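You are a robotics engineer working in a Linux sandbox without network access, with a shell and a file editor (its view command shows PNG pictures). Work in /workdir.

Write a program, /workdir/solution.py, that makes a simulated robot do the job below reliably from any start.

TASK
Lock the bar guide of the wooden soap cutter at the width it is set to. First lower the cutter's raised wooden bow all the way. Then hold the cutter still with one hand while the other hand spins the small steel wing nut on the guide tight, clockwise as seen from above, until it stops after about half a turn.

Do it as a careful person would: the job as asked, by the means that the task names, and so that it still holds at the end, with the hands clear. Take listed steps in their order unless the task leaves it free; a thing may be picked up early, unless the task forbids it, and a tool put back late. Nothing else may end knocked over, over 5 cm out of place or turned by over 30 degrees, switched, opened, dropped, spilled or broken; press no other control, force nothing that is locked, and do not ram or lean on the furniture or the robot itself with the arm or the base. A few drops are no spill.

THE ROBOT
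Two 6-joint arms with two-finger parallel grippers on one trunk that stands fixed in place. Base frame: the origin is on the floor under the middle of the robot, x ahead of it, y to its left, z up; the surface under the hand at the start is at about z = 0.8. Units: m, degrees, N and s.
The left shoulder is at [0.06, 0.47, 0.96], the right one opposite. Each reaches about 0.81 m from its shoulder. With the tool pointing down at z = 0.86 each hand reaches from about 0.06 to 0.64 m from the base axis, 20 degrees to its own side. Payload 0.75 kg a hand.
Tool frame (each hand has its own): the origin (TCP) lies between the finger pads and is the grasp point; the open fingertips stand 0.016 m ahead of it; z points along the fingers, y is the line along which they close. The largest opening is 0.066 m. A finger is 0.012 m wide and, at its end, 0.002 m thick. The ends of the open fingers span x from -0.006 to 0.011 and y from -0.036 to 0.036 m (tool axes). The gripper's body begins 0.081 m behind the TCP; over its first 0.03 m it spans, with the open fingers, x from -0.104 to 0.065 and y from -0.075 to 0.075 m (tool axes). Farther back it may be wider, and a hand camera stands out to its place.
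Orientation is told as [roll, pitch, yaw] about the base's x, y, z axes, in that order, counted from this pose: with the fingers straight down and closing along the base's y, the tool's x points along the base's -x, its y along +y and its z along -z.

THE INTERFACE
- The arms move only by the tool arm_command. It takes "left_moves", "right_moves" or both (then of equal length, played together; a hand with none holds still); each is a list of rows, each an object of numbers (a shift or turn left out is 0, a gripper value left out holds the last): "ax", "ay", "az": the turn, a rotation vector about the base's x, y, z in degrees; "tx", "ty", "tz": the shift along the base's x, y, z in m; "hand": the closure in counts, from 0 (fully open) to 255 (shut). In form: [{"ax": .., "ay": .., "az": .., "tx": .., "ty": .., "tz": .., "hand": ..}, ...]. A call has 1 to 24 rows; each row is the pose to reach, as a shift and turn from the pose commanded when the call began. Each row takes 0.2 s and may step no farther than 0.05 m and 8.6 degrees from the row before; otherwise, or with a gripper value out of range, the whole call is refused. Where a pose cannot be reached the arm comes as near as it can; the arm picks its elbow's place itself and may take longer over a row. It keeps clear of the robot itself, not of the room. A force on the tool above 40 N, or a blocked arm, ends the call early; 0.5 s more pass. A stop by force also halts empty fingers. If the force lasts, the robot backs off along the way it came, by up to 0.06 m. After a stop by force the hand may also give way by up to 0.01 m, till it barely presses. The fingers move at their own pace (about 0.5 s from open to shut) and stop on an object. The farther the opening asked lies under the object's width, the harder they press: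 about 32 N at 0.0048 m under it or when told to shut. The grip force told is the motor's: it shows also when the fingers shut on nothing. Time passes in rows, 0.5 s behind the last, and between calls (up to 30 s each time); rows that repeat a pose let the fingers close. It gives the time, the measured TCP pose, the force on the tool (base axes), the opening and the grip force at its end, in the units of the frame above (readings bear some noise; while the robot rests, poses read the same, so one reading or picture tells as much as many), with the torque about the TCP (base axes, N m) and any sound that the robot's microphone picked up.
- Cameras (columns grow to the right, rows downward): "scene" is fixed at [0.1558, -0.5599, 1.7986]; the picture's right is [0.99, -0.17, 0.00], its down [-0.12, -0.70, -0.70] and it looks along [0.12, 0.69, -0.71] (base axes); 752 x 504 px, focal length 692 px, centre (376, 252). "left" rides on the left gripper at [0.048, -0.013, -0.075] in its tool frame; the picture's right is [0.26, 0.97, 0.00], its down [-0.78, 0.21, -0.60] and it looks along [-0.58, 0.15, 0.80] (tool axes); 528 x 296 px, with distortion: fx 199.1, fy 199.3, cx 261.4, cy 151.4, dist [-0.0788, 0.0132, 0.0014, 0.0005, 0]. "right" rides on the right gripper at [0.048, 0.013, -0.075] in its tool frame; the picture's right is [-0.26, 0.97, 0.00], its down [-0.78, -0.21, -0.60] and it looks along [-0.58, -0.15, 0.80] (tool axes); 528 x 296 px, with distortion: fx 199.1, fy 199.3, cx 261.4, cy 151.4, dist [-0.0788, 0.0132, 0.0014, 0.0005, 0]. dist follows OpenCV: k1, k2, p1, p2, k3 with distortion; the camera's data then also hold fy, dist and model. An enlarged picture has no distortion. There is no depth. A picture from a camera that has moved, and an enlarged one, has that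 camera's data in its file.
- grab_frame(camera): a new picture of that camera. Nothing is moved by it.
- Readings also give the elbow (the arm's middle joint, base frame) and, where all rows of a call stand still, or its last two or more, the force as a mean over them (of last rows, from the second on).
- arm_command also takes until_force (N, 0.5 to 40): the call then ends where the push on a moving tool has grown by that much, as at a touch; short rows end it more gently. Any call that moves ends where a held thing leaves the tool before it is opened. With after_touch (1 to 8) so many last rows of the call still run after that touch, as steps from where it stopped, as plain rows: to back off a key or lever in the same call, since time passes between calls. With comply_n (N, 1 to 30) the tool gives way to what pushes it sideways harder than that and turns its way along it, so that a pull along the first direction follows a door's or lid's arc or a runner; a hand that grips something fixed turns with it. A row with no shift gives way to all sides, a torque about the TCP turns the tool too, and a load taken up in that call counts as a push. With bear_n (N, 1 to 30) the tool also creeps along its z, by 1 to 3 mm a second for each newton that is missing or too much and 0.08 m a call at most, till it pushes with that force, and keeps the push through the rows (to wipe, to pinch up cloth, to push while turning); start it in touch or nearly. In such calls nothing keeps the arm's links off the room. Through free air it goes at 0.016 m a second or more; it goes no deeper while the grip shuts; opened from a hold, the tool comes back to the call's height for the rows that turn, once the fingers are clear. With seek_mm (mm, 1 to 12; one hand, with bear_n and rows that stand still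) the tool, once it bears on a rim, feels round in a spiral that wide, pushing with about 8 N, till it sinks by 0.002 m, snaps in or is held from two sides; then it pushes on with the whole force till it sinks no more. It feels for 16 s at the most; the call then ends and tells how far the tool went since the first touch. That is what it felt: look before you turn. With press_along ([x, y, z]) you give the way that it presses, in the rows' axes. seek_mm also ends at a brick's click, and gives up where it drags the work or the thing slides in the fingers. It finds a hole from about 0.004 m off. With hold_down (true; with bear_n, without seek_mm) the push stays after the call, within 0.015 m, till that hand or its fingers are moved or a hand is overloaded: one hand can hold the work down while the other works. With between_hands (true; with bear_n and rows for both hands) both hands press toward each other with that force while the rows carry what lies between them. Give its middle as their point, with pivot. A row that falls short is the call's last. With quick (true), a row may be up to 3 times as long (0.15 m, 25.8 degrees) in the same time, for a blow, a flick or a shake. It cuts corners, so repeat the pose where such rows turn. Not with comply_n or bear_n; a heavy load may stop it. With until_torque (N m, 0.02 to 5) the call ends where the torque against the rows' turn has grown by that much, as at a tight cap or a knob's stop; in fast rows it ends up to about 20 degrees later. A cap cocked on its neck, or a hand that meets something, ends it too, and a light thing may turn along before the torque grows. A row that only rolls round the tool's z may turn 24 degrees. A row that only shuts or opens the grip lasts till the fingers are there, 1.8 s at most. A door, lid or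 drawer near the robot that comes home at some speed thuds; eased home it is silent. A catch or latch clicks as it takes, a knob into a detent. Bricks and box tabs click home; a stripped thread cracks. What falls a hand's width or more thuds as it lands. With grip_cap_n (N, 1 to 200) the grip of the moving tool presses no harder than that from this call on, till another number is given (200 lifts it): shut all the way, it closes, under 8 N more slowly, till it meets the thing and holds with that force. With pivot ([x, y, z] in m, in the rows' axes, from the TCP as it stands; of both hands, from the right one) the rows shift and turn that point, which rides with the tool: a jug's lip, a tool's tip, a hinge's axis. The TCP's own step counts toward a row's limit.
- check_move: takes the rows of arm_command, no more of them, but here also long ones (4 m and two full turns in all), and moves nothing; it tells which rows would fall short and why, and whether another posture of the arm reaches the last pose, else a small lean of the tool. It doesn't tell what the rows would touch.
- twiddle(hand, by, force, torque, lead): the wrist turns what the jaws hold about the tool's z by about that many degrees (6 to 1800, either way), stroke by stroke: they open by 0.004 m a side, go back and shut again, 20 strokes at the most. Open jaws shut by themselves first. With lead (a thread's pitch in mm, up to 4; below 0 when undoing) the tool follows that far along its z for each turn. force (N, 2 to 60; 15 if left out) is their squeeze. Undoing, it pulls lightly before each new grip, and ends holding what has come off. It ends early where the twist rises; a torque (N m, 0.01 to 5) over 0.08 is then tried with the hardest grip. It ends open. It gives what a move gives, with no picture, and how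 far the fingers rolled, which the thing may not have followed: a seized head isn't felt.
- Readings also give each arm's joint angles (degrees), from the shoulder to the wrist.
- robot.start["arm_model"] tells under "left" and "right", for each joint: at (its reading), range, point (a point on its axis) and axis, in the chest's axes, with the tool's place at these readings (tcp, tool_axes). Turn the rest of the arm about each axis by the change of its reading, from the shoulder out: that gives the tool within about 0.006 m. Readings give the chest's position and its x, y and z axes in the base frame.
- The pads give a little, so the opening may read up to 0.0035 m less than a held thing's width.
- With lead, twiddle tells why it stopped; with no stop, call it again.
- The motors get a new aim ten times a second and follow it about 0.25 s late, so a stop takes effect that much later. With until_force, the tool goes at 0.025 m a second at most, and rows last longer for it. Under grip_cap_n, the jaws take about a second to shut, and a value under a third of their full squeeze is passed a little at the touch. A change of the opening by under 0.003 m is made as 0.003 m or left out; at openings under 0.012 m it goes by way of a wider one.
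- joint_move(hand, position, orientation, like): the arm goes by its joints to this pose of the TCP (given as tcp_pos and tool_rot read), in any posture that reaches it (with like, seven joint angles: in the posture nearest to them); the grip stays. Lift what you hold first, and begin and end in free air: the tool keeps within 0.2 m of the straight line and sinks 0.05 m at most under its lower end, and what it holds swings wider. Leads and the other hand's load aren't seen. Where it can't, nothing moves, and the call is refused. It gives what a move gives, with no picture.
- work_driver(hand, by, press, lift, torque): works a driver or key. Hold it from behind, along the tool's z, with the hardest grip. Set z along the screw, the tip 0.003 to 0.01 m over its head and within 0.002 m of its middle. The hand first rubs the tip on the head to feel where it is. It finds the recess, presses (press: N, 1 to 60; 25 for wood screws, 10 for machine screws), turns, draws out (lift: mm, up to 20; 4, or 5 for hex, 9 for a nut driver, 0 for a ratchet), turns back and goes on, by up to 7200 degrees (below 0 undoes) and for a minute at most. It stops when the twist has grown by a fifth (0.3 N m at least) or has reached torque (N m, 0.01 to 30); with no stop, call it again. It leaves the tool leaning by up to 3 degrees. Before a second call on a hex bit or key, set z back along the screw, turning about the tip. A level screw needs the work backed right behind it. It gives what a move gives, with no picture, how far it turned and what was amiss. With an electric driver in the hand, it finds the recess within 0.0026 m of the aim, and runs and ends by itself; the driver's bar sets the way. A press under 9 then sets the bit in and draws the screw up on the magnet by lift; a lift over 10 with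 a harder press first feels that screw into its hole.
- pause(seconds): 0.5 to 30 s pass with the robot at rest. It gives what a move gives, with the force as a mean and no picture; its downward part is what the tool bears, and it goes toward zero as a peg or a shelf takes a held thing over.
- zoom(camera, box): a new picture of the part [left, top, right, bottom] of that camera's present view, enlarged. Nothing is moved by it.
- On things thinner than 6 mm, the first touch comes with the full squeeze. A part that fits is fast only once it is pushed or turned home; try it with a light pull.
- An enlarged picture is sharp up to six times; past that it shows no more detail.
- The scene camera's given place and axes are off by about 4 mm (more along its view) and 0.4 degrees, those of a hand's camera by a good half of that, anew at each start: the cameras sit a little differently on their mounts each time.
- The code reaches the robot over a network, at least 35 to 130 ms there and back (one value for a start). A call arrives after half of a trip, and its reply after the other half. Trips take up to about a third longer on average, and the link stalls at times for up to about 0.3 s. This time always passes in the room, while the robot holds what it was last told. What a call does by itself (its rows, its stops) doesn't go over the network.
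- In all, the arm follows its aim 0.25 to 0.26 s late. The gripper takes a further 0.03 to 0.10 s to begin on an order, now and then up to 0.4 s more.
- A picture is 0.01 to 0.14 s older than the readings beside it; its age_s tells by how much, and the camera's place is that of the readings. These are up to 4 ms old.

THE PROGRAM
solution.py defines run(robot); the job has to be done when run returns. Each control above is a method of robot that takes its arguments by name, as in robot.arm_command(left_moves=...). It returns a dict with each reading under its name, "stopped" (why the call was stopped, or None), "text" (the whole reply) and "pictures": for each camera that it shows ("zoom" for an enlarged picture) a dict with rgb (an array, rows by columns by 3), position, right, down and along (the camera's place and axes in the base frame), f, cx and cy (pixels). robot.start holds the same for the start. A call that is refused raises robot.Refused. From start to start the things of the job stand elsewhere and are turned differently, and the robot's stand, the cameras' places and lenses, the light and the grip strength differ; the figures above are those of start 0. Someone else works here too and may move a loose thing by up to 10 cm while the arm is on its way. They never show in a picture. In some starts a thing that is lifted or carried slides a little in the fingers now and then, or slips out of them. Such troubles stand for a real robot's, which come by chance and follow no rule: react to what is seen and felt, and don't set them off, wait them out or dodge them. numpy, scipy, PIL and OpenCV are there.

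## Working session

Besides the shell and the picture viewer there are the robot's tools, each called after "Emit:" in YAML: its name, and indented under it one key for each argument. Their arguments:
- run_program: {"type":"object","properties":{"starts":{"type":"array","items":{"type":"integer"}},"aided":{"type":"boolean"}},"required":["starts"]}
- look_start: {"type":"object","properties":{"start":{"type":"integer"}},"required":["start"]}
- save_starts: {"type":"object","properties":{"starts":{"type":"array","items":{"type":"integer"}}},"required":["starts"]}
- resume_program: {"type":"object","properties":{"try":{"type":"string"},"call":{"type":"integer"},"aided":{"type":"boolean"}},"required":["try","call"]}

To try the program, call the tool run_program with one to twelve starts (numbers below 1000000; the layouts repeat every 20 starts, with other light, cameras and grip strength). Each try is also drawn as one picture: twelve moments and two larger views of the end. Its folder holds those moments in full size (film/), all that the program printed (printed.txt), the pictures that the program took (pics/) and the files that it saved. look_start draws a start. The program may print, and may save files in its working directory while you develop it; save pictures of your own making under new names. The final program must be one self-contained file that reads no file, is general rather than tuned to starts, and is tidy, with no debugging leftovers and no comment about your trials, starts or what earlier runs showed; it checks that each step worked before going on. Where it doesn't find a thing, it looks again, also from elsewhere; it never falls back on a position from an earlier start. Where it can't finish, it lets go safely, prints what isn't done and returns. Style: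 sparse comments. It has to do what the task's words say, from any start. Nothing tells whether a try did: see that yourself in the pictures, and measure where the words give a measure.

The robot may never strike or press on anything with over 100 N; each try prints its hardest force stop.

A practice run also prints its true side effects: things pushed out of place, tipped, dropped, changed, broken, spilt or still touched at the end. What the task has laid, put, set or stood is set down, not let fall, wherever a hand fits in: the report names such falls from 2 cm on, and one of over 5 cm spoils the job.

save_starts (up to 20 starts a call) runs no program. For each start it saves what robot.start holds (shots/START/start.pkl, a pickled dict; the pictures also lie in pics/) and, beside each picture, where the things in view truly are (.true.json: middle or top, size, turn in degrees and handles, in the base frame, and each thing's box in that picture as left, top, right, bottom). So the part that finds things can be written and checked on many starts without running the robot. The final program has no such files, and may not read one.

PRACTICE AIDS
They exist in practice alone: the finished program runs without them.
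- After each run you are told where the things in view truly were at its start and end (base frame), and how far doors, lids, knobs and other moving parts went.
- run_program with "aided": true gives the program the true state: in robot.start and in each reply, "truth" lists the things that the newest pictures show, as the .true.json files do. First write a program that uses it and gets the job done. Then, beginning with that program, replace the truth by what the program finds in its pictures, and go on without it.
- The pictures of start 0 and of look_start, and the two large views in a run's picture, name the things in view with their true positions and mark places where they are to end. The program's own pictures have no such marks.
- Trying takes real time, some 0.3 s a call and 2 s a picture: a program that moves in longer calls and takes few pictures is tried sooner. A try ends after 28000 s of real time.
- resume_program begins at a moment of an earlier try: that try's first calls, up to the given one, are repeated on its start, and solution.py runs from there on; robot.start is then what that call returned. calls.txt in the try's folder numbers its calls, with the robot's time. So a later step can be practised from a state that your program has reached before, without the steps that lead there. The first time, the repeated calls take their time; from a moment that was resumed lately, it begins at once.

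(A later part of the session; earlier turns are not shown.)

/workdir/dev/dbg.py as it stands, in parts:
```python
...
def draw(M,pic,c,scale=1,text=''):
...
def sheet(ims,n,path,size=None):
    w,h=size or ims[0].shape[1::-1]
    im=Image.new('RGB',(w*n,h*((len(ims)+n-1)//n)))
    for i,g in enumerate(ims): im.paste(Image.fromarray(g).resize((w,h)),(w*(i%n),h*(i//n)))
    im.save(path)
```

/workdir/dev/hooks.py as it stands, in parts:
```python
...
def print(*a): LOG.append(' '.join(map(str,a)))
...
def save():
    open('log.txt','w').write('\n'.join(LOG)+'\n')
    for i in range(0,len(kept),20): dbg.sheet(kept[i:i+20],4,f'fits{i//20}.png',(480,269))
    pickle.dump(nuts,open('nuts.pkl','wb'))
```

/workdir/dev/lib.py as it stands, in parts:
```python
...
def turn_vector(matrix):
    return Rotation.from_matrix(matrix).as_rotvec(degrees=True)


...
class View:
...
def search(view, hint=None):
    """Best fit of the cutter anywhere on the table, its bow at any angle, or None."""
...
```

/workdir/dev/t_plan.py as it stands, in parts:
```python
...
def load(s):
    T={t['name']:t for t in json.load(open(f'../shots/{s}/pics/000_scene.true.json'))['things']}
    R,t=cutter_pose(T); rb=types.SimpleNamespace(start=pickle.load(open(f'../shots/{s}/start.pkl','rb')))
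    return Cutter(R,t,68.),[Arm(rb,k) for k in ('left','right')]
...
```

View /workdir/runs/022_start139/film.png

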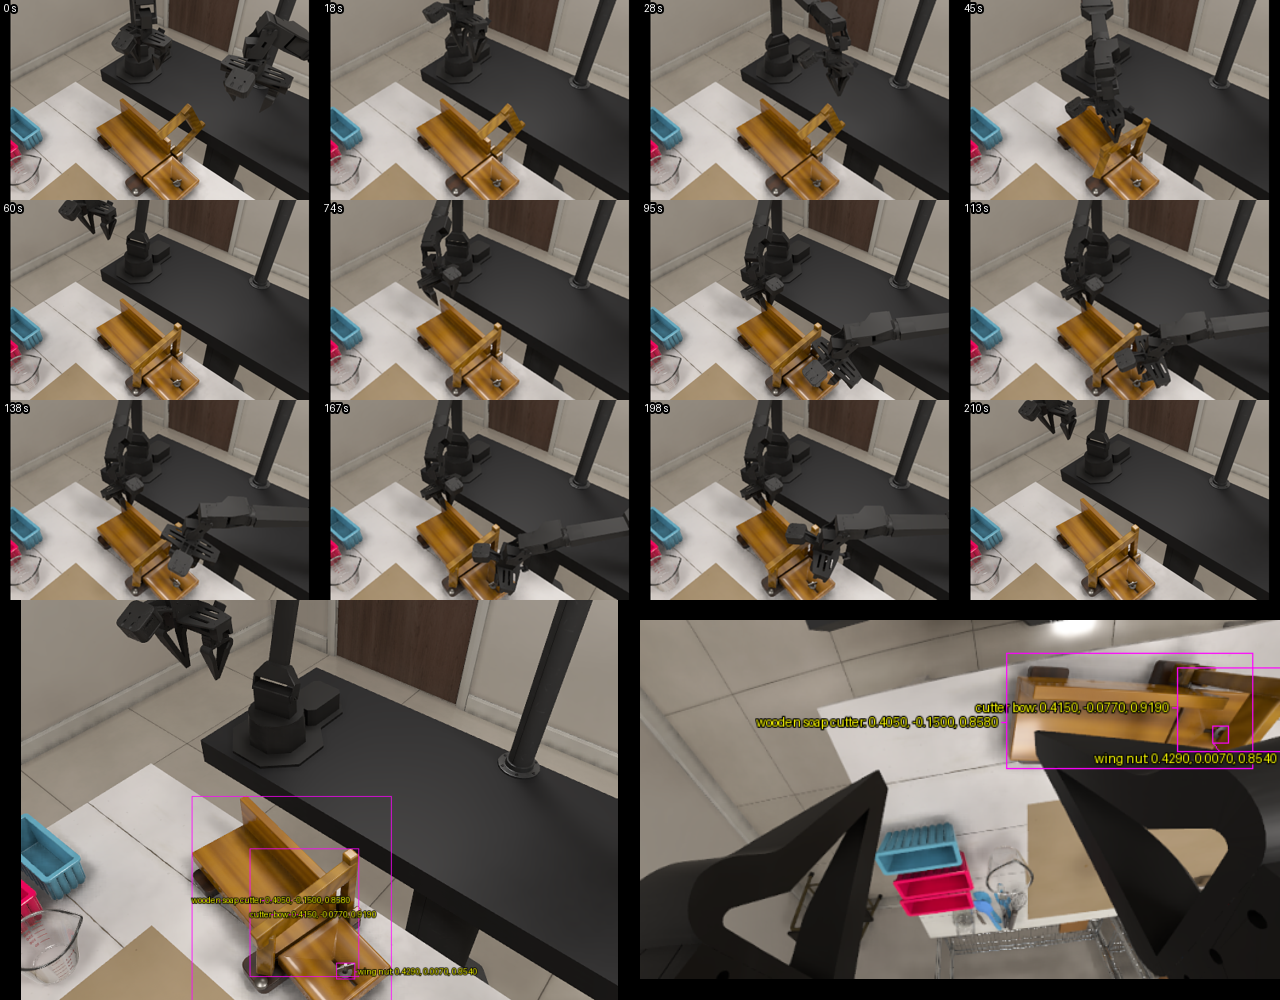

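View /workdir/runs/022_start138/pics/006_scene.png

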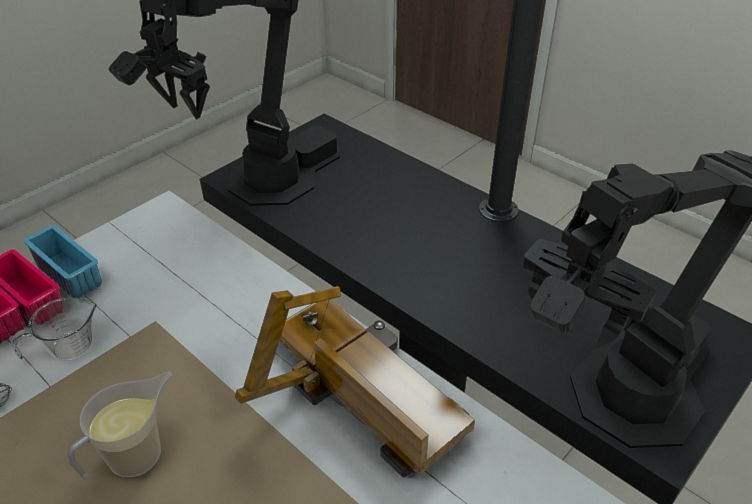

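```bash
cd /workdir/dev; cat t107.py; cat hooks.py | head -120; cat sm.sh; ls
```

```text
import glob, json, sys, numpy as np, lib, dbg
from lib import *
from PIL import Image
np.set_printoptions(precision=1,suppress=True,linewidth=190)
d=sys.argv[1]
def pic(p): return dict(json.load(open(p[:-3]+'json')),rgb=np.array(Image.open(p).convert('RGB')))
P=sorted(p for p in glob.glob(d+'/pics/*.png') if '/000_' not in p)
c=search(View(pic(P[0]))); ims=[dbg.draw(lib,pic(P[0]),c)]; print(c.origin,c.bow)
for p in [p for p in P if 'left' in p][:3]:
    j=pic(p); s=-1; cam=np.array([[-s*.26,.97,0],[-.78,-s*.21,-.6],[-.58,-s*.15,.8]])
    u,_,vt=np.linalg.svd(np.array([j[x] for x in('right','down','along')]).T@cam); R=u@vt
    tcp=j['position']-R@[.048,-.013,-.075]
    f=fit_from_hand(View(j),c,tcp); print(p,tcp*1000,f.support,f.edges,((tcp-f.origin)@f.axes-(tcp-c.origin)@c.axes)*1000,turn_vector(c.axes.T@f.axes))
    ims+= [dbg.draw(lib,j,f,2)]
    if len(ims)==2: ims+=[dbg.draw(lib,j,c,2,'guess')]
dbg.sheet(ims[:4],2,'/workdir/pics/t107.png',(1056,592))
# development hooks: logs against the truth, keeps pictures
import numpy as np, pickle, lib, dbg, base, cv2, inspect
np.set_printoptions(precision=1,suppress=True,linewidth=190)
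kept=[]; raw=[]; nuts=[]; last={}
LOG=[]
def print(*a): LOG.append(' '.join(map(str,a)))
def T():
    r=last.get('r')
    if not r or not r.get('truth'): return {}
    last.setdefault('T',{}).update(base.truth(r)); return last['T']
def ts():
    t=T(); c=t.get('wooden soap cutter',{})
    return f"| bow {t.get('cutter bow',{}).get('now')} nut {t.get('wing nut',{}).get('now')} c {c.get('centre',[0,0])[:2]} {c.get('yaw')}"
def wrap(o,name,after):
    f=getattr(o,name); f=getattr(f,'orig',f)
    def g(*a,**k):
        r=f(*a,**k); after(r,*a,**k); return r
    g.orig=f; setattr(o,name,g)
def who():
    return [f.function for f in inspect.stack()[2:8] if f.filename.endswith('lib.py') and f.function not in ('move','<lambda>','work','run')][:2]
def install(robot):
    import builtins
    lib.print=lambda *a:(print(*a),builtins.print(*a))
    LOG.clear(); kept.clear(); raw.clear(); nuts.clear(); last.clear()
    def vinit(r,self,picture,correction=0.0): self.picture=dict(picture,position=self.eye)
    wrap(lib.View,'__init__',vinit)
    def read(r,self,reply): last['r']=reply
    wrap(lib.Arm,'read',read)
    wrap(lib.Arm,'__init__',lambda r,self,*a:print('mount',self.side,self.mount*1000))
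    def fitted(c,view,*a,**k):
        w=who()
        raw.append((w,view.picture,c)); kept.append(dbg.draw(lib,view.picture,c,1,f'{len(kept)} {w[0]}'))
        if c is not None: print(f'  [{len(kept)-1}] {w[0]} o',c.origin*1000,'rot',lib.turn_vector(c.axes),f'bow {c.bow:.1f} s {c.support:.2f} n {c.edges} nb {c.bow_edges}')
    wrap(lib,'search',fitted); wrap(lib,'fit_from_hand',fitted)
    def nut(r,view,guess):
        c,a,q=r; now=T().get('wing nut',{}).get('now')
        print(f'  [{len(kept)}] NUT shift',(c.origin-guess.origin)@c.axes*1000,f'wings {a} q {q:.2f}','err %.1f'%lib.centred(a-70.5-now,180) if now is not None else '')
        g=view.picture['rgb'].copy(); d=lib.turn(a*lib.Z)@lib.X*0.013
        for p in np.vstack([lib.ring(11,47.5,24)[0],lib.ring(2.6,67.5,8)[0],np.linspace(-d,d,9)+0.063*lib.Z]):
            u=view.project(c.point(p))+.5; cv2.circle(g,(int(u[0]),int(u[1])),1,(0,255,0),-1)
        cv2.putText(g,f'{len(kept)} {now} q{q:.2f}',(4,16),0,0.55,(255,255,0),1); kept.append(g); nuts.append((view.picture,guess,now))
    wrap(lib,'fit_nut',nut)
    def play(stop,arm,poses,*a,**k):
        r=arm.reply; s=arm.side; w=who()
        print(s[0].upper(),'/'.join(w),'t',r['time'],'p',arm.pose.place*1000,'tr',arm.trail*1000,'f',np.array(r[s+'_wrist_force']),'w %.1f q3 %.0f q7 %.0f'%(arm.opening*1000,r[s+'_joint angles'][3],arm.roll),ts(),(stop or '')[:70],[l for l in r['text'].split('\n') if 'sound' in l or 'heard' in l] or '')
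    wrap(lib.Arm,'play',play)
    def reach(seen,job,arm,old,goal_of,*a):
        print('   reached',(goal_of(seen).place-arm.pose.place)@seen.axes*1000)
    wrap(lib.Job,'reach',reach)
    wrap(lib.Job,'measure_turn',lambda r,job,*a:print('   TURNED',job.turned))
    wrap(lib,'plan_nut',lambda r,*a:print('plan nut',r)); wrap(lib,'plan_hold',lambda r,*a:print('plan hold',r))
    wrap(lib,'plan_push',lambda r,arm,c,al:r[0]>0 and print('plan push',arm.side,al,round(r[0],1),r[1][1:],r[2][1:]))
def save():
    open('log.txt','w').write('\n'.join(LOG)+'\n')
    for i in range(0,len(kept),20): dbg.sheet(kept[i:i+20],4,f'fits{i//20}.png',(480,269))
    pickle.dump(nuts,open('nuts.pkl','wb'))
# short account of a run
grep -h "Setback\|TURNED\|reached\|stroke/\|plan nut\|Not done\|The bow is\|Error\|Traceback" $1/log.txt | cut -c1-${2:-200}
__pycache__
bak016
base.py
dbg.py
devrun.py
faults.py
faults.txt
handset.pkl
hooks.py
lib.py
mfit.pkl
mfit.py
mk.sh
mkset.py
o.txt
p1_vision.py
p2_kin.py
p3_arm.py
p4_plan.py
p5_job.py
ref.pkl
sm.sh
stats.py
t107.py
t4.py
t5.py
t_hand.py
t_kin.py
t_mask.py
t_mount.py
t_multi.py
t_multi2.py
t_nutfit.py
t_nutfit2.py
t_nutopt.py
t_nuts.py
t_p4.py
t_plan.py
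t_plan2.py
t_scene.py
t_set.py
t_starts.py
t_sup.py
t_survey.py
t_tips.py
tri.py
```

```bash
cd /workdir/runs/022_start139/pics; ls | tail -22; python -c "
from PIL import Image, ImageDraw
import glob
fs=sorted(glob.glob('*_zoom.png'))
W,H=420,236
im=Image.new('RGB',(W*4,H*((len(fs)+3)//4)))
for i,f in enumerate(fs):
    t=Image.open(f).convert('RGB').resize((W,H)); ImageDraw.Draw(t).text((4,4),f,fill=(255,255,0)); im.paste(t,(i%4*W,i//4*H))
im.save('/tmp/z139.png')
"
```

```text
137_left.json
137_left.png
138_left.json
138_left.png
139_zoom.json
139_zoom.png
141_left.json
141_left.png
142_zoom.json
142_zoom.png
144_left.json
144_left.png
145_zoom.json
145_zoom.png
151_left.json
151_left.png
152_left.json
152_left.png
153_zoom.json
153_zoom.png
164_scene.json
164_scene.png
```

View /tmp/z139.png

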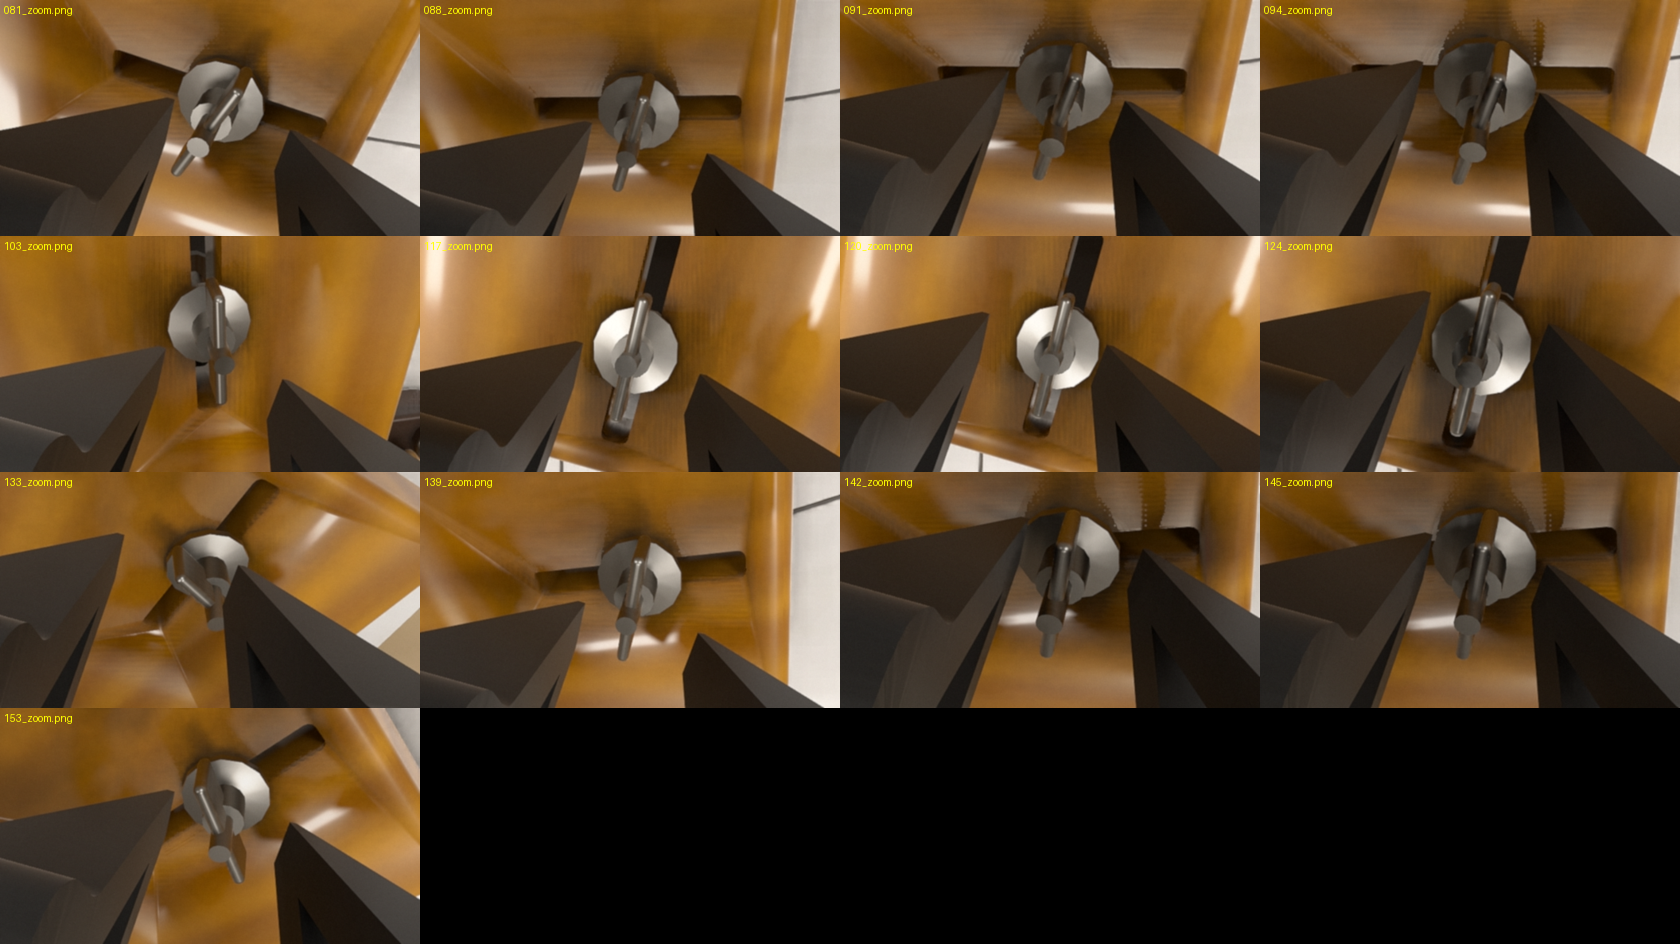

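```bash
cd /workdir/dev; cat > t138.py <<'E'
import glob, json, sys, numpy as np, lib, dbg
from lib import *
from PIL import Image
np.set_printoptions(precision=1,suppress=True,linewidth=190)
d=sys.argv[1]
def pic(p): return dict(json.load(open(p[:-3]+'json')),rgb=np.array(Image.open(p).convert('RGB')))
P=sorted(p for p in glob.glob(d+'/pics/*_scene.png') if '/000_' not in p)
ims=[]; hint=None
for p in P:
    c=search(View(pic(p)),hint)
    print(p[-14:],c.origin*1000,turn_vector(c.axes),'bow %.1f s %.2f n %d nb %d'%(c.bow,c.support,c.edges,c.bow_edges))
    if c.support>.5: hint=c
    ims.append(dbg.draw(lib,pic(p),c,1,p[-14:]))
dbg.sheet(ims[:6],2,'/tmp/t138.png',(752,504))
E
python t138.py ../runs/022_start138
```

```text
/006_scene.png [442.5 -19.7 799.7] [-0.1 -0.   7.3] bow 18.4 s 0.22 n 76 nb 49
/012_scene.png [446.5 -40.8 800.3] [ 0.  -0.1 -0.8] bow 2.3 s 0.21 n 78 nb 26
/028_scene.png [443.8 -39.5 799.4] [-0.  -0.  -0.7] bow 20.2 s 0.20 n 71 nb 27
/035_scene.png [ 156.6 -194.   799.5] [  -0.1   -0.1 -142.7] bow 30.7 s 0.25 n 52 nb 12
/038_scene.png [445.6 -30.3 799.4] [-0.   0.   1.9] bow 19.2 s 0.21 n 74 nb 30
/041_scene.png [ 172.2 -183.1  799.3] [  -0.    -0.  -142.5] bow -0.4 s 0.25 n 45 nb 0
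/084_scene.png [ 80.8  79.2 798.6] [ -0.    0.1 168.6] bow 0.0 s 0.33 n 34 nb 0
/086_scene.png [ 81.2  80.7 799.2] [ -0.    0.  168.3] bow 0.0 s 0.34 n 35 nb 0
/088_scene.png [322.7 -58.4 803.9] [  0.    0.5 -95.1] bow 0.6 s 0.70 n 314 nb 89
/098_scene.png [322.8 -58.2 804.2] [ -0.    0.7 -94.8] bow 0.5 s 0.67 n 287 nb 89
/100_scene.png [323.1 -57.9 804.3] [  0.1   0.7 -94.8] bow 0.4 s 0.68 n 294 nb 92
/139_scene.png [322.7 -57.9 804.7] [  0.1   0.7 -94.9] bow 0.4 s 0.74 n 379 nb 100
```

View /tmp/t138.png

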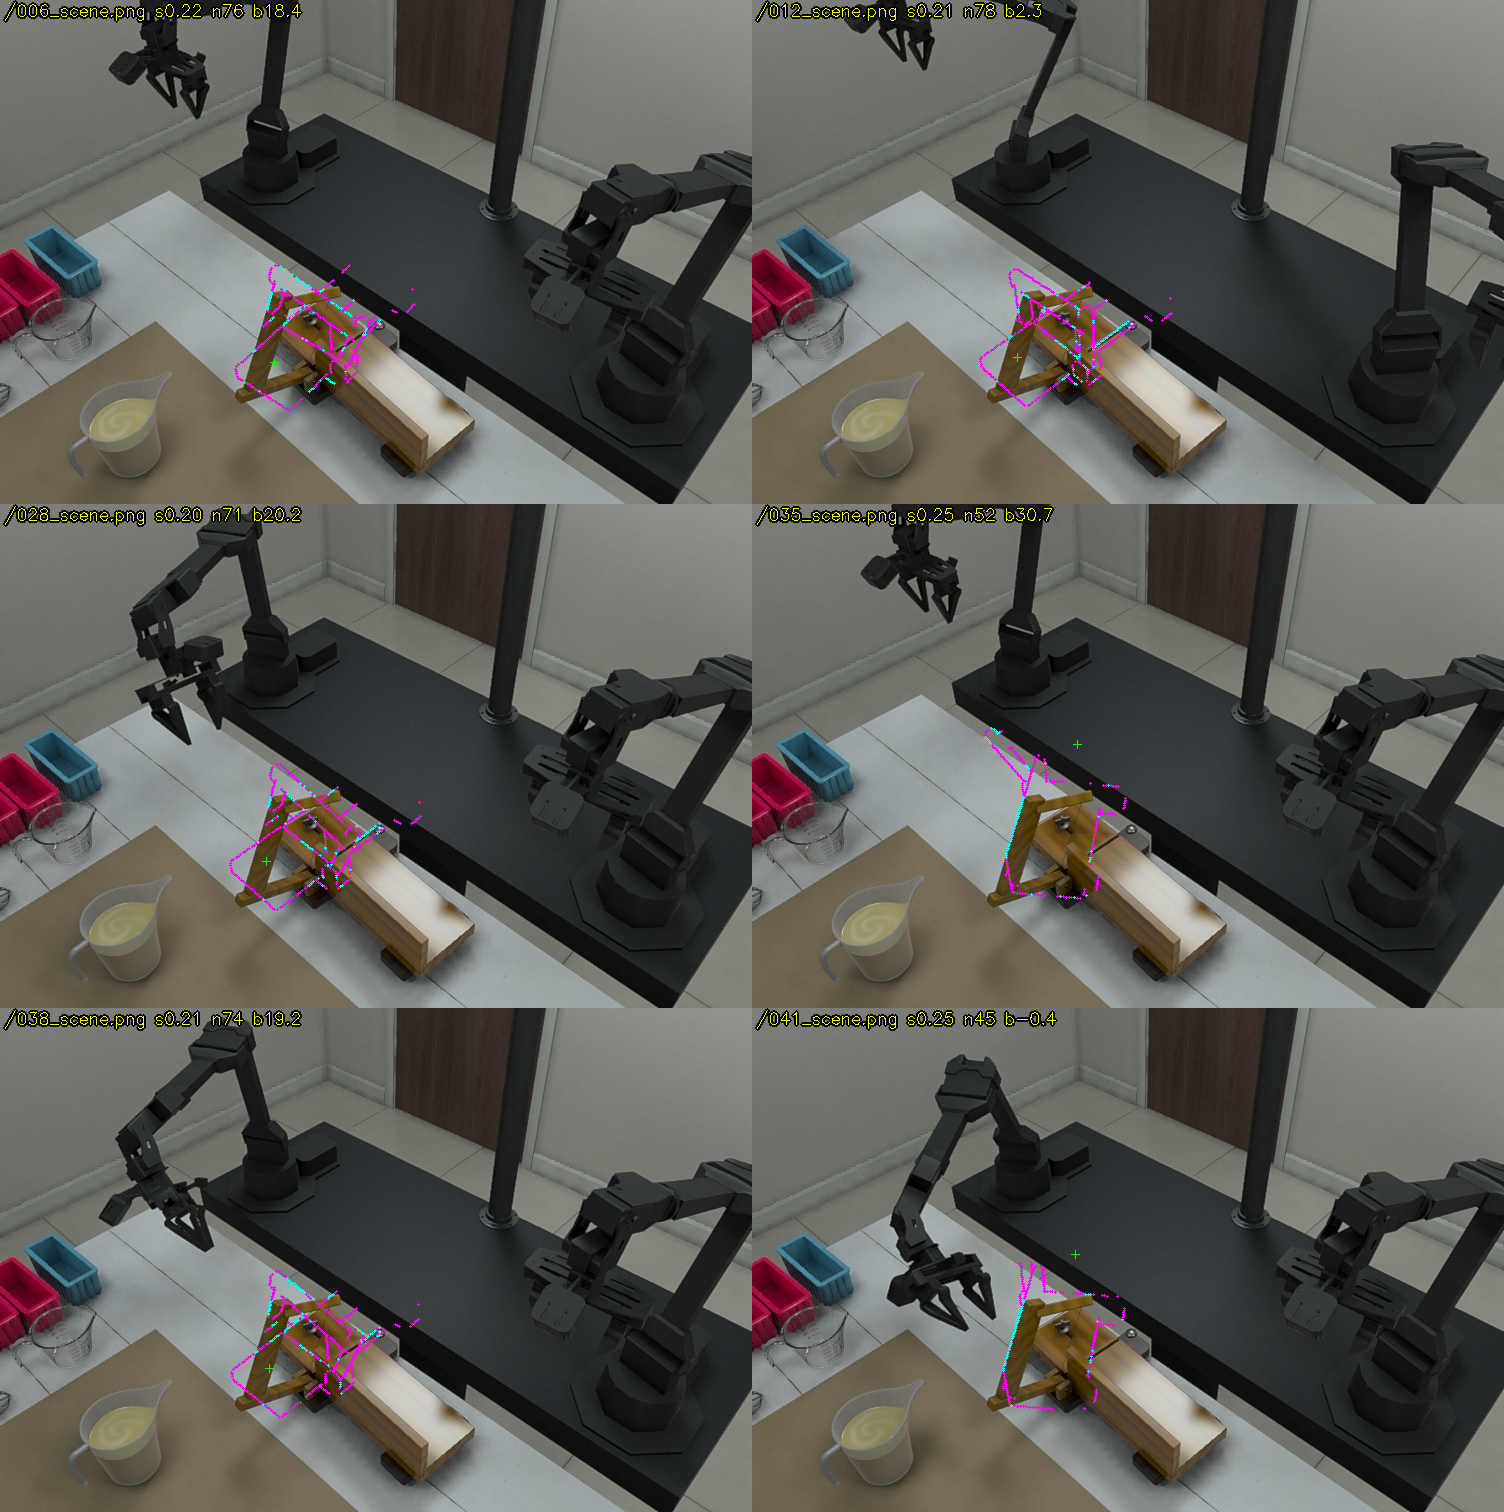

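```bash
cd /workdir/dev; python - <<'E'
import json, numpy as np, lib, cv2
from lib import *
from PIL import Image
def pic(p): return dict(json.load(open(p[:-3]+'json')),rgb=np.array(Image.open(p).convert('RGB')))
v=View(pic('../runs/022_start138/pics/006_scene.png'))
Image.fromarray(np.hstack([(v.wood*255).astype(np.uint8),(np.clip(v.warmth/2,0,1)*255).astype(np.uint8)])).save('/tmp/w138.png')
print(v.warmth[450,250], v.warmth[400,370], v.warmth[340,270])
E
cat t_scene.py t_starts.py t_set.py | head -120; ls ../shots | wc -l; ls ../runs | wc -l
```

```text
0.28498006 0.49005705 0.9694003
import p1_vision as M, time, sys
from dbg import *
from base import cutter_pose
ims=[]
for s in range(int(sys.argv[1]),int(sys.argv[2])):
    d=pickle.load(open(f'../shots/{s}/start.pkl','rb')); T={t['name']:t for t in json.load(open(f'../shots/{s}/pics/000_scene.true.json'))['things']}
    R,t=cutter_pose(T); t0=time.time()
    c=M.search(M.View(d["pictures"]["scene"]))
    print(s,np.round((c.origin-t)*1000,1),np.round(M.turn_vector(c.axes@R.T),1),round(c.bow,1),round(c.support,2),c.edges,round(time.time()-t0,1))
    ims.append((c.support,draw(M,d['pictures']['scene'],c,text=str(s))))
ims.sort(key=lambda x:x[0]); sheet([i[1] for i in ims[:4]],2,'../pics/t.png')
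import pickle,numpy as np
np.set_printoptions(precision=3,suppress=True,linewidth=170)
for s in list(range(0,20))+[25,47]:
    d=pickle.load(open(f'../shots/{s}/start.pkl','rb'))
    print(s,d['left_tcp_pos'],d['left_tool_rot'],d['right_tcp_pos'],d['right_tool_rot'])
import pickle, numpy as np, lib
from PIL import Image
np.set_printoptions(precision=1,suppress=True,linewidth=190)
S=pickle.load(open('/workdir/dev/handset.pkl','rb'))
def pic(e): return dict(e['cam'],rgb=np.array(Image.open(e['path']).convert('RGB')))
def view(e): return lib.View(pic(e),e['corr'])
def C(t): return lib.Cutter(*t)
def at(c,tcp): return (tcp-c.origin)@c.axes
if __name__=='__main__':
    for e in S:
        if e['first']:
            g,f=C(e['guess']),C(e['fit'])
            print(e['run'],e['step'],'d',(at(f,e['tcp'])-at(g,e['tcp']))*1000,'rot',lib.turn_vector(g.axes.T@f.axes),f'bow {g.bow} {f.bow} s {f.support} n {f.edges}')
60
96
```

```bash
cd /workdir; cp solution.py dev/final_v1.py; cat dev/devrun.py; cat dev/faults.txt; cat dev/mk.sh; cp dev/devrun.py solution.py; ls shots | sort -n | tr '\n' ' '
```

```text
import sys; sys.path.insert(0,'/workdir/dev')
import importlib, lib, hooks, faults
def run(robot):
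    importlib.reload(lib)
    hooks.install(robot); faults.install()
    try: lib.run(robot)
    finally: hooks.save()
cd /workdir/dev; cat p1_vision.py p2_kin.py p3_arm.py p4_plan.py $(ls p5_job.py 2>/dev/null) > lib.py
0 1 2 3 4 5 6 7 8 9 10 11 12 13 14 15 16 17 18 19 20 21 22 23 24 25 26 27 28 29 30 31 32 33 34 35 36 37 38 39 40 41 42 43 44 45 46 47 48 49 50 51 52 53 54 55 56 57 58 59 
```

Emit:
run_program:
  starts: [139]
  aided: true

```text
start 139: the program ran to its end; ended at 184 s after 122 calls; force stops 0; side effects: none; picture: runs/024_start139/film.png
truly, at the start (base frame, m): cutter bow middle [0.28, -0.052, 0.948], turned to 68.0 degrees (shut 0.0, open 68.0); wooden soap cutter middle [0.398, -0.144, 0.858], turned 81.0 degrees; wing nut middle [0.414, 0.014, 0.854], turned to 180.0 degrees (shut 0.0, open 360.0)
truly, at the end (base frame, m): cutter bow middle [0.408, -0.073, 0.919], turned to -0.0 degrees (shut 0.0, open 68.0); wooden soap cutter middle [0.4, -0.146, 0.858], turned 80.0 degrees; wing nut middle [0.419, 0.012, 0.854], turned to 0.0 degrees (shut 0.0, open 360.0)
truly, parts that move: cutter bow turns from 0 (shut) to 68 (open) degrees: 68 at the start, -0 to 68 on the way, -0 at the end; wing nut turns from 0 (shut) to 360 (open) degrees: 180 at the start, -0 to 180 on the way, 0 at the end
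The bow is down and the wing nut is tight.
```

Emit:
save_starts:
  starts: [138,158,178,198,218,238,200,201,202,203,204,205,206,207,208,209,210,211,212,213]

```text
shots/138: start.pkl, pics/000_scene.true.json, pics/000_right.true.json, pics/000_left.true.json
shots/158: start.pkl, pics/000_scene.true.json, pics/000_right.true.json, pics/000_left.true.json
shots/178: start.pkl, pics/000_scene.true.json, pics/000_right.true.json, pics/000_left.true.json
shots/198: start.pkl, pics/000_scene.true.json, pics/000_right.true.json, pics/000_left.true.json
shots/218: start.pkl, pics/000_scene.true.json, pics/000_right.true.json, pics/000_left.true.json
shots/238: start.pkl, pics/000_scene.true.json, pics/000_right.true.json, pics/000_left.true.json
shots/200: start.pkl, pics/000_scene.true.json, pics/000_right.true.json, pics/000_left.true.json
shots/201: start.pkl, pics/000_scene.true.json, pics/000_right.true.json, pics/000_left.true.json
shots/202: start.pkl, pics/000_scene.true.json, pics/000_right.true.json, pics/000_left.true.json
shots/203: start.pkl, pics/000_scene.true.json, pics/000_right.true.json, pics/000_left.true.json
shots/204: start.pkl, pics/000_scene.true.json, pics/000_right.true.json, pics/000_left.true.json
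shots/205: start.pkl, pics/000_scene.true.json, pics/000_right.true.json, pics/000_left.true.json
shots/206: start.pkl, pics/000_scene.true.json, pics/000_right.true.json, pics/000_left.true.json
shots/207: start.pkl, pics/000_scene.true.json, pics/000_right.true.json, pics/000_left.true.json
shots/208: start.pkl, pics/000_scene.true.json, pics/000_right.true.json, pics/000_left.true.json
shots/209: start.pkl, pics/000_scene.true.json, pics/000_right.true.json, pics/000_left.true.json
shots/210: start.pkl, pics/000_scene.true.json, pics/000_right.true.json, pics/000_left.true.json
shots/211: start.pkl, pics/000_scene.true.json, pics/000_right.true.json, pics/000_left.true.json
shots/212: start.pkl, pics/000_scene.true.json, pics/000_right.true.json, pics/000_left.true.json
shots/213: start.pkl, pics/000_scene.true.json, pics/000_right.true.json, pics/000_left.true.json
```

```bash
cd /workdir; cp dev/final_v1.py solution.py; grep -v '^  \[' runs/024_start139/log.txt | cut -c1-260 | sed -n '18,80p'
```

```text
R lower_bow t 33.4 p [ 298.6  -45.1 1030.2] tr [-4.4 -0.2 -6.9] f [ -9.7 -11.5  -5.5] w 0.0 q3 91 q7 29 | bow 56.3 nut 180.0 c [0.398, -0.144] 81.0  
R lower_bow t 35.2 p [ 325.   -50.1 1034.4] tr [-4.2 -0.1 -6.1] f [-11.5  -9.8  -5.6] w 0.0 q3 88 q7 25 | bow 48.8 nut 180.0 c [0.398, -0.144] 81.0  
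R lower_bow t 37.0 p [ 349.7  -52.9 1034.7] tr [-4.8  1.3 -4.6] f [-11.7  -9.5  -4.9] w 0.0 q3 85 q7 22 | bow 42.1 nut 180.0 c [0.398, -0.144] 81.0  
R lower_bow t 38.8 p [ 376.3  -58.9 1029.3] tr [-4.5  0.6 -4.7] f [-12.1  -9.8  -4.6] w 0.0 q3 82 q7 19 | bow 33.2 nut 180.0 c [0.398, -0.144] 81.0  
R lower_bow t 40.8 p [ 402.5  -62.8 1020.5] tr [-3.   0.  -6.1] f [-13.6 -11.1  -4. ] w 0.0 q3 78 q7 16 | bow 25.2 nut 180.0 c [0.398, -0.144] 81.0  
R lower_bow t 42.6 p [ 426.5  -67.4 1010.2] tr [-3.2 -0.5 -6.7] f [-6.6 -4.8  0.3] w 0.0 q3 75 q7 14 | bow 17.9 nut 180.0 c [0.398, -0.144] 81.0  
R lower_bow t 44.3 p [448.7 -70.9 995.1] tr [-4.  -0.8 -7.2] f [-14.2 -10.7  -3. ] w 0.0 q3 73 q7 11 | bow 9.9 nut 180.0 c [0.398, -0.144] 81.0  
R lower_bow t 46.0 p [467.6 -73.7 976.2] tr [-4.8 -1.1 -7.3] f [-15.4 -10.8  -1.4] w 0.0 q3 71 q7 8 | bow 1.7 nut 180.0 c [0.398, -0.144] 81.0  
R press_home/lower_bow t 47.6 p [470.6 -72.2 974.3] tr [-1.8  0.4 -4.2] f [1.8 0.7 5.7] w 0.0 q3 71 q7 8 | bow 0.9 nut 180.0 c [0.398, -0.144] 81.0  
R press_home/lower_bow t 48.7 p [471.9 -72.7 971.6] tr [-0.5 -0.1 -1.9] f [5.9 4.1 9.9] w 0.0 q3 71 q7 7 | bow -0.0 nut 180.0 c [0.398, -0.144] 81.0  
R press_home/lower_bow t 49.7 p [473.2 -71.9 971.4] tr [0.8 0.7 2.9] f [10.6  6.5 15. ] w 0.0 q3 71 q7 7 | bow -0.0 nut 180.0 c [0.398, -0.144] 81.0  
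R withdraw/lower_bow t 50.9 p [473.2 -71.9 971.3] tr [0.8 0.7 2.8] f [ 9.2  5.4 15.4] w 0.0 q3 71 q7 7 | bow -0.0 nut 180.0 c [0.398, -0.144] 81.0  
R withdraw/lower_bow t 52.5 p [ 472.7  -72.9 1021.8] tr [  0.3  -0.3 -16.7] f [-11.2  -8.8  -7.2] w 0.0 q3 61 q7 12 | bow -0.0 nut 180.0 c [0.398, -0.144] 81.0  
R park/withdraw t 55.5 p [ 284.8 -417.5 1145.2] tr [ 4.8  2.5 -4.8] f [9.1 2.4 6.6] w 65.6 q3 95 q7 13 | bow -0.0 nut 180.0 c [0.398, -0.144] 81.0  
plan hold (np.float64(30.1), array([ -0.1,   0. , -15. ,   0. ]))
R approach/hold t 60.6 p [ 319.9 -338.9 1024.7] tr [-0.1 -2.3  0.5] f [ 0.7 -1.1  5.8] w 65.6 q3 114 q7 -37 | bow -0.0 nut 180.0 c [0.398, -0.144] 81.0  
R approach/hold t 64.0 p [ 315.2 -306.1  963.2] tr [-0.2 -1.9  0.1] f [ 1.  -1.   6.7] w 65.6 q3 124 q7 -61 | bow -0.0 nut 180.0 c [0.398, -0.144] 81.0  
R reach/hold t 69.3 p [ 308.8 -300.5  939.9] tr [-1.3 -0.4  0.6] f [ 1.2 -0.7  6.7] w 65.6 q3 128 q7 -57 | bow -0.0 nut 180.0 c [0.398, -0.144] 81.0  
   reached [-0.8 -0.3 -0.5]
R reach/hold t 72.6 p [ 311.9 -294.7  906. ] tr [-0.4 -2.   1.1] f [ 1.9 -0.4  6.7] w 65.6 q3 130 q7 -58 | bow -0.0 nut 180.0 c [0.398, -0.144] 81.0  
R reach/hold t 75.2 p [ 311.2 -292.1  904.4] tr [ 0.3 -1.4  0.4] f [2.2 0.2 5.4] w 65.6 q3 131 q7 -57 | bow -0.0 nut 180.0 c [0.398, -0.144] 81.0  
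   reached [-0.9  1.2  1. ]
R hold/lock_guide t 80.1 p [ 310.1 -291.5  903. ] tr [-0.8 -0.8 -1. ] f [-4.2 -3.4  0.6] w 16.0 q3 131 q7 -58 | bow -0.0 nut 180.0 c [0.398, -0.144] 81.0  
plan nut (np.float64(14.0), array([-9., 12.]))
L approach/tighten t 83.5 p [ 424.3  182.2 1025.2] tr [-3.2  3.6 -6.8] f [-14.3  10.9  -5.4] w 24.0 q3 77 q7 -30 | bow -0.0 nut 180.0 c [0.398, -0.144] 81.0  
L approach/tighten t 87.7 p [412.   38.9 921.7] tr [-2.7  5.3 -7.9] f [-13.7  16.6  -1.1] w 24.0 q3 67 q7 -38 | bow -0.0 nut 180.0 c [0.398, -0.144] 81.0  
L reach/hover t 92.7 p [410.4  16.2 902.4] tr [ 0.6  1.6 -3.1] f [ 3.  -4.   7.2] w 24.0 q3 70 q7 -37 | bow -0.0 nut 180.0 c [0.398, -0.144] 81.0  
L reach/hover t 95.2 p [407.3  19.4 894.7] tr [ 0.3  1.4 -5.7] f [ 4.8 -4.4  5.4] w 24.0 q3 71 q7 -37 | bow -0.0 nut 180.0 c [0.398, -0.144] 81.0  
   reached [ 0.4 -0.4  2.3]
   TURNED 0.0
L reach/hover t 101.0 p [406.2  20.9 896.2] tr [-1.5  3.1 -8.6] f [-10.2  13.4  -0.5] w 24.0 q3 70 q7 -18 | bow -0.0 nut 180.0 c [0.398, -0.144] 81.0  
L reach/hover t 103.9 p [403.3  20.2 899. ] tr [ -1.5   4.1 -10.8] f [-12.6  16.5  -3. ] w 24.0 q3 69 q7 -23 | bow -0.0 nut 180.0 c [0.398, -0.144] 81.0  
L reach/hover t 107.6 p [406.2  18.3 900.7] tr [-3.4  2.9 -7.4] f [-15.1  17.5  -1.7] w 24.0 q3 68 q7 -19 | bow -0.0 nut 180.0 c [0.398, -0.144] 81.0  
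   reached [-0.   1.9 -0.6]
L reach/tighten t 112.7 p [412.3  13.3 874.6] tr [-1.7  4.5 -8. ] f [-14.3  18.7  -0.9] w 24.0 q3 68 q7 -22 | bow -0.0 nut 180.0 c [0.398, -0.144] 81.0  
   reached [-1.3  0.9 -0.5]
L stroke/tighten t 116.2 p [413.3  10.7 874.9] tr [-0.7  1.9 -7.7] f [-10.5  13.7   0.1] w 10.0 q3 67 q7 -22 | bow -0.0 nut 179.9 c [0.398, -0.144] 81.0  
L stroke/tighten t 127.0 p [412.   12.4 872.9] tr [-2.   3.6 -9.7] f [-0.1  0.2  4.7] w 10.0 q3 67 q7 172 | bow -0.0 nut 7.9 c [0.4, -0.146] 80.0  
L stroke/tighten t 128.2 p [412.2  12.1 873. ] tr [-1.8  3.3 -9.6] f [-4.5  6.4  2.1] w 24.0 q3 67 q7 172 | bow -0.0 nut 7.8 c [0.4, -0.146] 80.0  
L stroke/tighten t 129.4 p [406.3  19.7 892.2] tr [ -1.9   0.8 -28.6] f [ 15.9 -19.1  -3.2] w 24.0 q3 68 q7 172 | bow -0.0 nut 7.8 c [0.4, -0.146] 80.0  
   TURNED 172.5
L hover/tighten t 140.8 p [411.1  18.1 903.1] tr [ -3.8   2.6 -24.3] f [-1.6 -0.2 -3.3] w 24.0 q3 67 q7 -23 | bow -0.0 nut 7.8 c [0.4, -0.146] 80.0  
L reach/hover t 141.6 p [412.7  16.5 903.8] tr [ -4.1   2.8 -19.3] f [-1.1  0.6 -1.2] w 24.0 q3 67 q7 -24 | bow -0.0 nut 7.8 c [0.4, -0.146] 80.0  
L reach/hover t 144.5 p [415.4  16.4 901.4] tr [ -1.8   1.  -15.7] f [ 10.6 -12.3   2.4] w 24.0 q3 67 q7 -24 | bow -0.0 nut 7.8 c [0.4, -0.146] 80.0  
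   reached [ 1.7  2.8 -3.9]
L reach/tighten t 148.8 p [417.6  12.  888.3] tr [ 0.2  1.9 -2.4] f [ 2.4 -4.2  6.1] w 24.0 q3 68 q7 -24 | bow -0.0 nut 7.8 c [0.4, -0.146] 80.0  
L reach/tighten t 151.0 p [414.3  13.3 870.2] tr [-1.   3.9 -6.9] f [-14.   17.4  -0.6] w 24.0 q3 68 q7 -24 | bow -0.0 nut 7.8 c [0.4, -0.146] 80.0  
L reach/tighten t 153.4 p [413.5  11.3 871.7] tr [-3.   3.4 -9.8] f [-10.6  11.9  -0.3] w 24.0 q3 67 q7 -23 | bow -0.0 nut 7.8 c [0.4, -0.146] 80.0  
L reach/tighten t 155.9 p [416.7  10.4 873. ] tr [ -2.3   2.6 -10.6] f [-2.   2.   1.2] w 24.0 q3 67 q7 -24 | bow -0.0 nut 7.8 c [0.4, -0.146] 80.0  
   reached [0.7 1.6 1.5]
L stroke/tighten t 159.8 p [416.4  10.5 873.4] tr [ -2.6   2.7 -10.2] f [ 0.4 -0.1  3.3] w 10.4 q3 67 q7 -24 | bow -0.0 nut 7.8 c [0.4, -0.146] 80.0  
L stroke/tighten t 162.2 p [414.8   8.6 873.8] tr [0. 0. 0.] f [-1.5  2.2 -1. ] w 12.4 q3 67 q7 14 | bow -0.0 nut -0.0 c [0.4, -0.146] 80.0 stopped in row 8 (left hand): the torque grew by the amount asked; the 
L stroke/tighten t 163.4 p [416.6   8.8 875.8] tr [-2.4  1.  -7.8] f [-8.5  9.  -5.3] w 24.4 q3 67 q7 14 | bow -0.0 nut -0.0 c [0.4, -0.146] 80.0  
L stroke/tighten t 164.6 p [413.3  17.5 904.9] tr [ -0.5  -1.8 -16.7] f [ 10.1 -13.6  -4.4] w 24.4 q3 67 q7 14 | bow -0.0 nut 0.0 c [0.4, -0.146] 80.0  
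   TURNED 178.5
L withdraw/lock_guide t 170.1 p [413.7  17.9 906.5] tr [ -0.1  -1.4 -15.1] f [  8.4 -11.4  -4.5] w 24.4 q3 67 q7 14 | bow -0.0 nut 0.0 c [0.4, -0.146] 80.0  
L withdraw/lock_guide t 171.7 p [415.9  16.9 973.3] tr [  2.1  -2.4 -18.3] f [-3.   3.1 -9.2] w 24.4 q3 56 q7 13 | bow -0.0 nut 0.0 c [0.4, -0.146] 80.0  
L park/withdraw t 175.9 p [ 288.8  413.9 1159.6] tr [ 8.8 -6.1  9.6] f [10.9 -3.8  8.6] w 66.0 q3 92 q7 -13 | bow -0.0 nut 0.0 c [0.4, -0.146] 80.0  
R withdraw/lock_guide t 178.2 p [ 309.8 -291.4  903. ] tr [-1.1 -0.7 -1. ] f [-6.  -3.  -1.6] w 65.6 q3 131 q7 -57 | bow -0.0 nut 0.0 c [0.4, -0.146] 80.0  
R withdraw/lock_guide t 179.8 p [ 309.7 -291.   964.8] tr [-1.2 -0.3 -9.2] f [ 1.8  0.4 -8.8] w 65.6 q3 123 q7 -53 | bow -0.0 nut 0.0 c [0.4, -0.146] 80.0  
R park/withdraw t 182.9 p [ 283.5 -417.8 1144. ] tr [ 3.5  2.2 -6. ] f [ 2.1  0.2 -8.7] w 65.6 q3 96 q7 13 | bow -0.0 nut 0.0 c [0.4, -0.146] 80.0  
The bow is down and the wing nut is tight.
```

```bash
cd /workdir/runs/022_start139/pics; python - <<'E'
from PIL import Image, ImageDraw
import glob, numpy as np
fs=['052_scene.png','069_scene.png','071_scene.png','164_scene.png']
ims=[Image.open(f).convert('RGB') for f in fs]
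print(ims[0].size)
a=[np.array(i).astype(int) for i in ims]
out=np.vstack([np.hstack([np.array(ims[0]),np.clip(abs(a[0]-np.array(Image.open('006_scene.png').convert('RGB')))*3,0,255)]),np.hstack([np.clip(abs(a[2]-a[0])*3,0,255),np.clip(abs(a[3]-a[2])*3,0,255)])]).astype(np.uint8)
Image.fromarray(out).save('/tmp/d139.png')
E
cd /workdir/dev; python t138.py ../runs/022_start139; nproc
```

```text
(752, 504)
/006_scene.png [423.9  17.2 801.4] [-0.4 -0.3 80.8] bow 68.1 s 0.86 n 346 nb 129
/009_scene.png [424.   17.3 801.6] [-0.5 -0.5 80.8] bow 68.0 s 0.85 n 344 nb 127
/011_scene.png [424.1  17.2 801.5] [-0.4 -0.4 80.8] bow 68.1 s 0.86 n 348 nb 127
/052_scene.png [424.   17.3 801.8] [-0.4 -0.4 80.8] bow -0.1 s 0.85 n 330 nb 121
/054_scene.png [424.   17.3 801.8] [-0.4 -0.4 80.8] bow -0.1 s 0.85 n 332 nb 122
/056_scene.png [424.1  17.3 801.9] [-0.4 -0.4 80.8] bow -0.1 s 0.85 n 332 nb 120
/069_scene.png [424.2  17.  801.8] [-0.3 -0.3 80.5] bow 0.1 s 0.85 n 317 nb 123
/071_scene.png [424.1  17.  801.8] [-0.3 -0.4 80.6] bow 0.1 s 0.82 n 262 nb 101
/164_scene.png [438.1  10.7 801.9] [-0.4 -0.4 77.9] bow -0.1 s 0.82 n 316 nb 118
2
```

```bash
cd /workdir; cat > solution.py <<'E'
def run(robot):
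    r = robot.start
    print(r["text"][:1500])
E
```

```text
(no output)
```

Emit:
resume_program:
  try: "022_start139"
  call: 81

```text
start 139: the program ran to its end; ended at 122 s after 0 calls; force stops 0; side effects: soap cutter is still touched; cutter wing nut is still touched; picture: runs/026_start139/film.png
truly, at the start (base frame, m): cutter bow middle [0.28, -0.052, 0.948], turned to 68.0 degrees (shut 0.0, open 68.0); wooden soap cutter middle [0.398, -0.144, 0.858], turned 81.0 degrees; wing nut middle [0.414, 0.014, 0.854], turned to 180.0 degrees (shut 0.0, open 360.0)
truly, at the end (base frame, m): cutter bow middle [0.405, -0.072, 0.919], turned to -0.0 degrees (shut 0.0, open 68.0); wooden soap cutter middle [0.398, -0.144, 0.858], turned 81.0 degrees; wing nut middle [0.415, 0.013, 0.854], turned to 180.0 degrees (shut 0.0, open 360.0); plastic funnel jug middle [0.741, -0.083, 0.86], turned 2.0 degrees; kraft paper sheet middle [0.786, 0.056, 0.8], its own corners [[0.561, 0.434, 0.8], [0.551, -0.316, 0.8], [1.011, -0.323, 0.8], [1.021, 0.427, 0.8]], 100% lying open; silicone loaf mould middle [0.598, -0.563, 0.835], turned -89.0 degrees; glass measuring cup middle [0.707, -0.38, 0.839], turned -15.0 degrees
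truly, parts that move: cutter bow turns from 0 (shut) to 68 (open) degrees: 68 at the start, -0 to 68 on the way, -0 at the end; wing nut turns from 0 (shut) to 360 (open) degrees: 180 at the start, 180 to 180 on the way, 180 at the end
time: 121.9
left_tcp_pos: [0.4115, 0.0105, 0.8744]
left_tool_rot: [-5.9, -13.0, -27.9]
left_wrist_force: [-1.0, 2.5, 6.7]
left_mean force: [-9.02, 12.29, 2.28]
left_torque: [0.59, 0.18, 0.01]
left_grip_width: 0.0096
left_grasp_force: 17.3
left_joint angles: [52.6, 40.6, 0.0, 65.0, 0.1, 60.2, 23.9]
left_elbow: [0.206, 0.2789, 1.149]
right_tcp_pos: [0.3093, -0.2926, 0.9021]
right_tool_rot: [-0.2, -14.2, 77.4]
right_wrist_force: [-0.1, -1.6, 3.2]
right_mean force: [-0.13, -2.26, 4.26]
right_torque: [-0.01, 0.26, 0.03]
right_grip_width: 0.016
right_grasp_force: 19.5
right_joint angles: [28.6, -6.9, 0.0, 131.2, 14.4, 47.0, -57.8]
right_elbow: [0.08, -0.4591, 1.2651]
left joints allow a turn about the tool's z of: [200.0, -150.0]
chest position: [-0.0002, 0.0, 0.9601]
chest axes: [[1.0, 0.0, 0.0001], [0.0, 1.0, -0.0001], [-0.0001, 0.0001, 1.0]]
```

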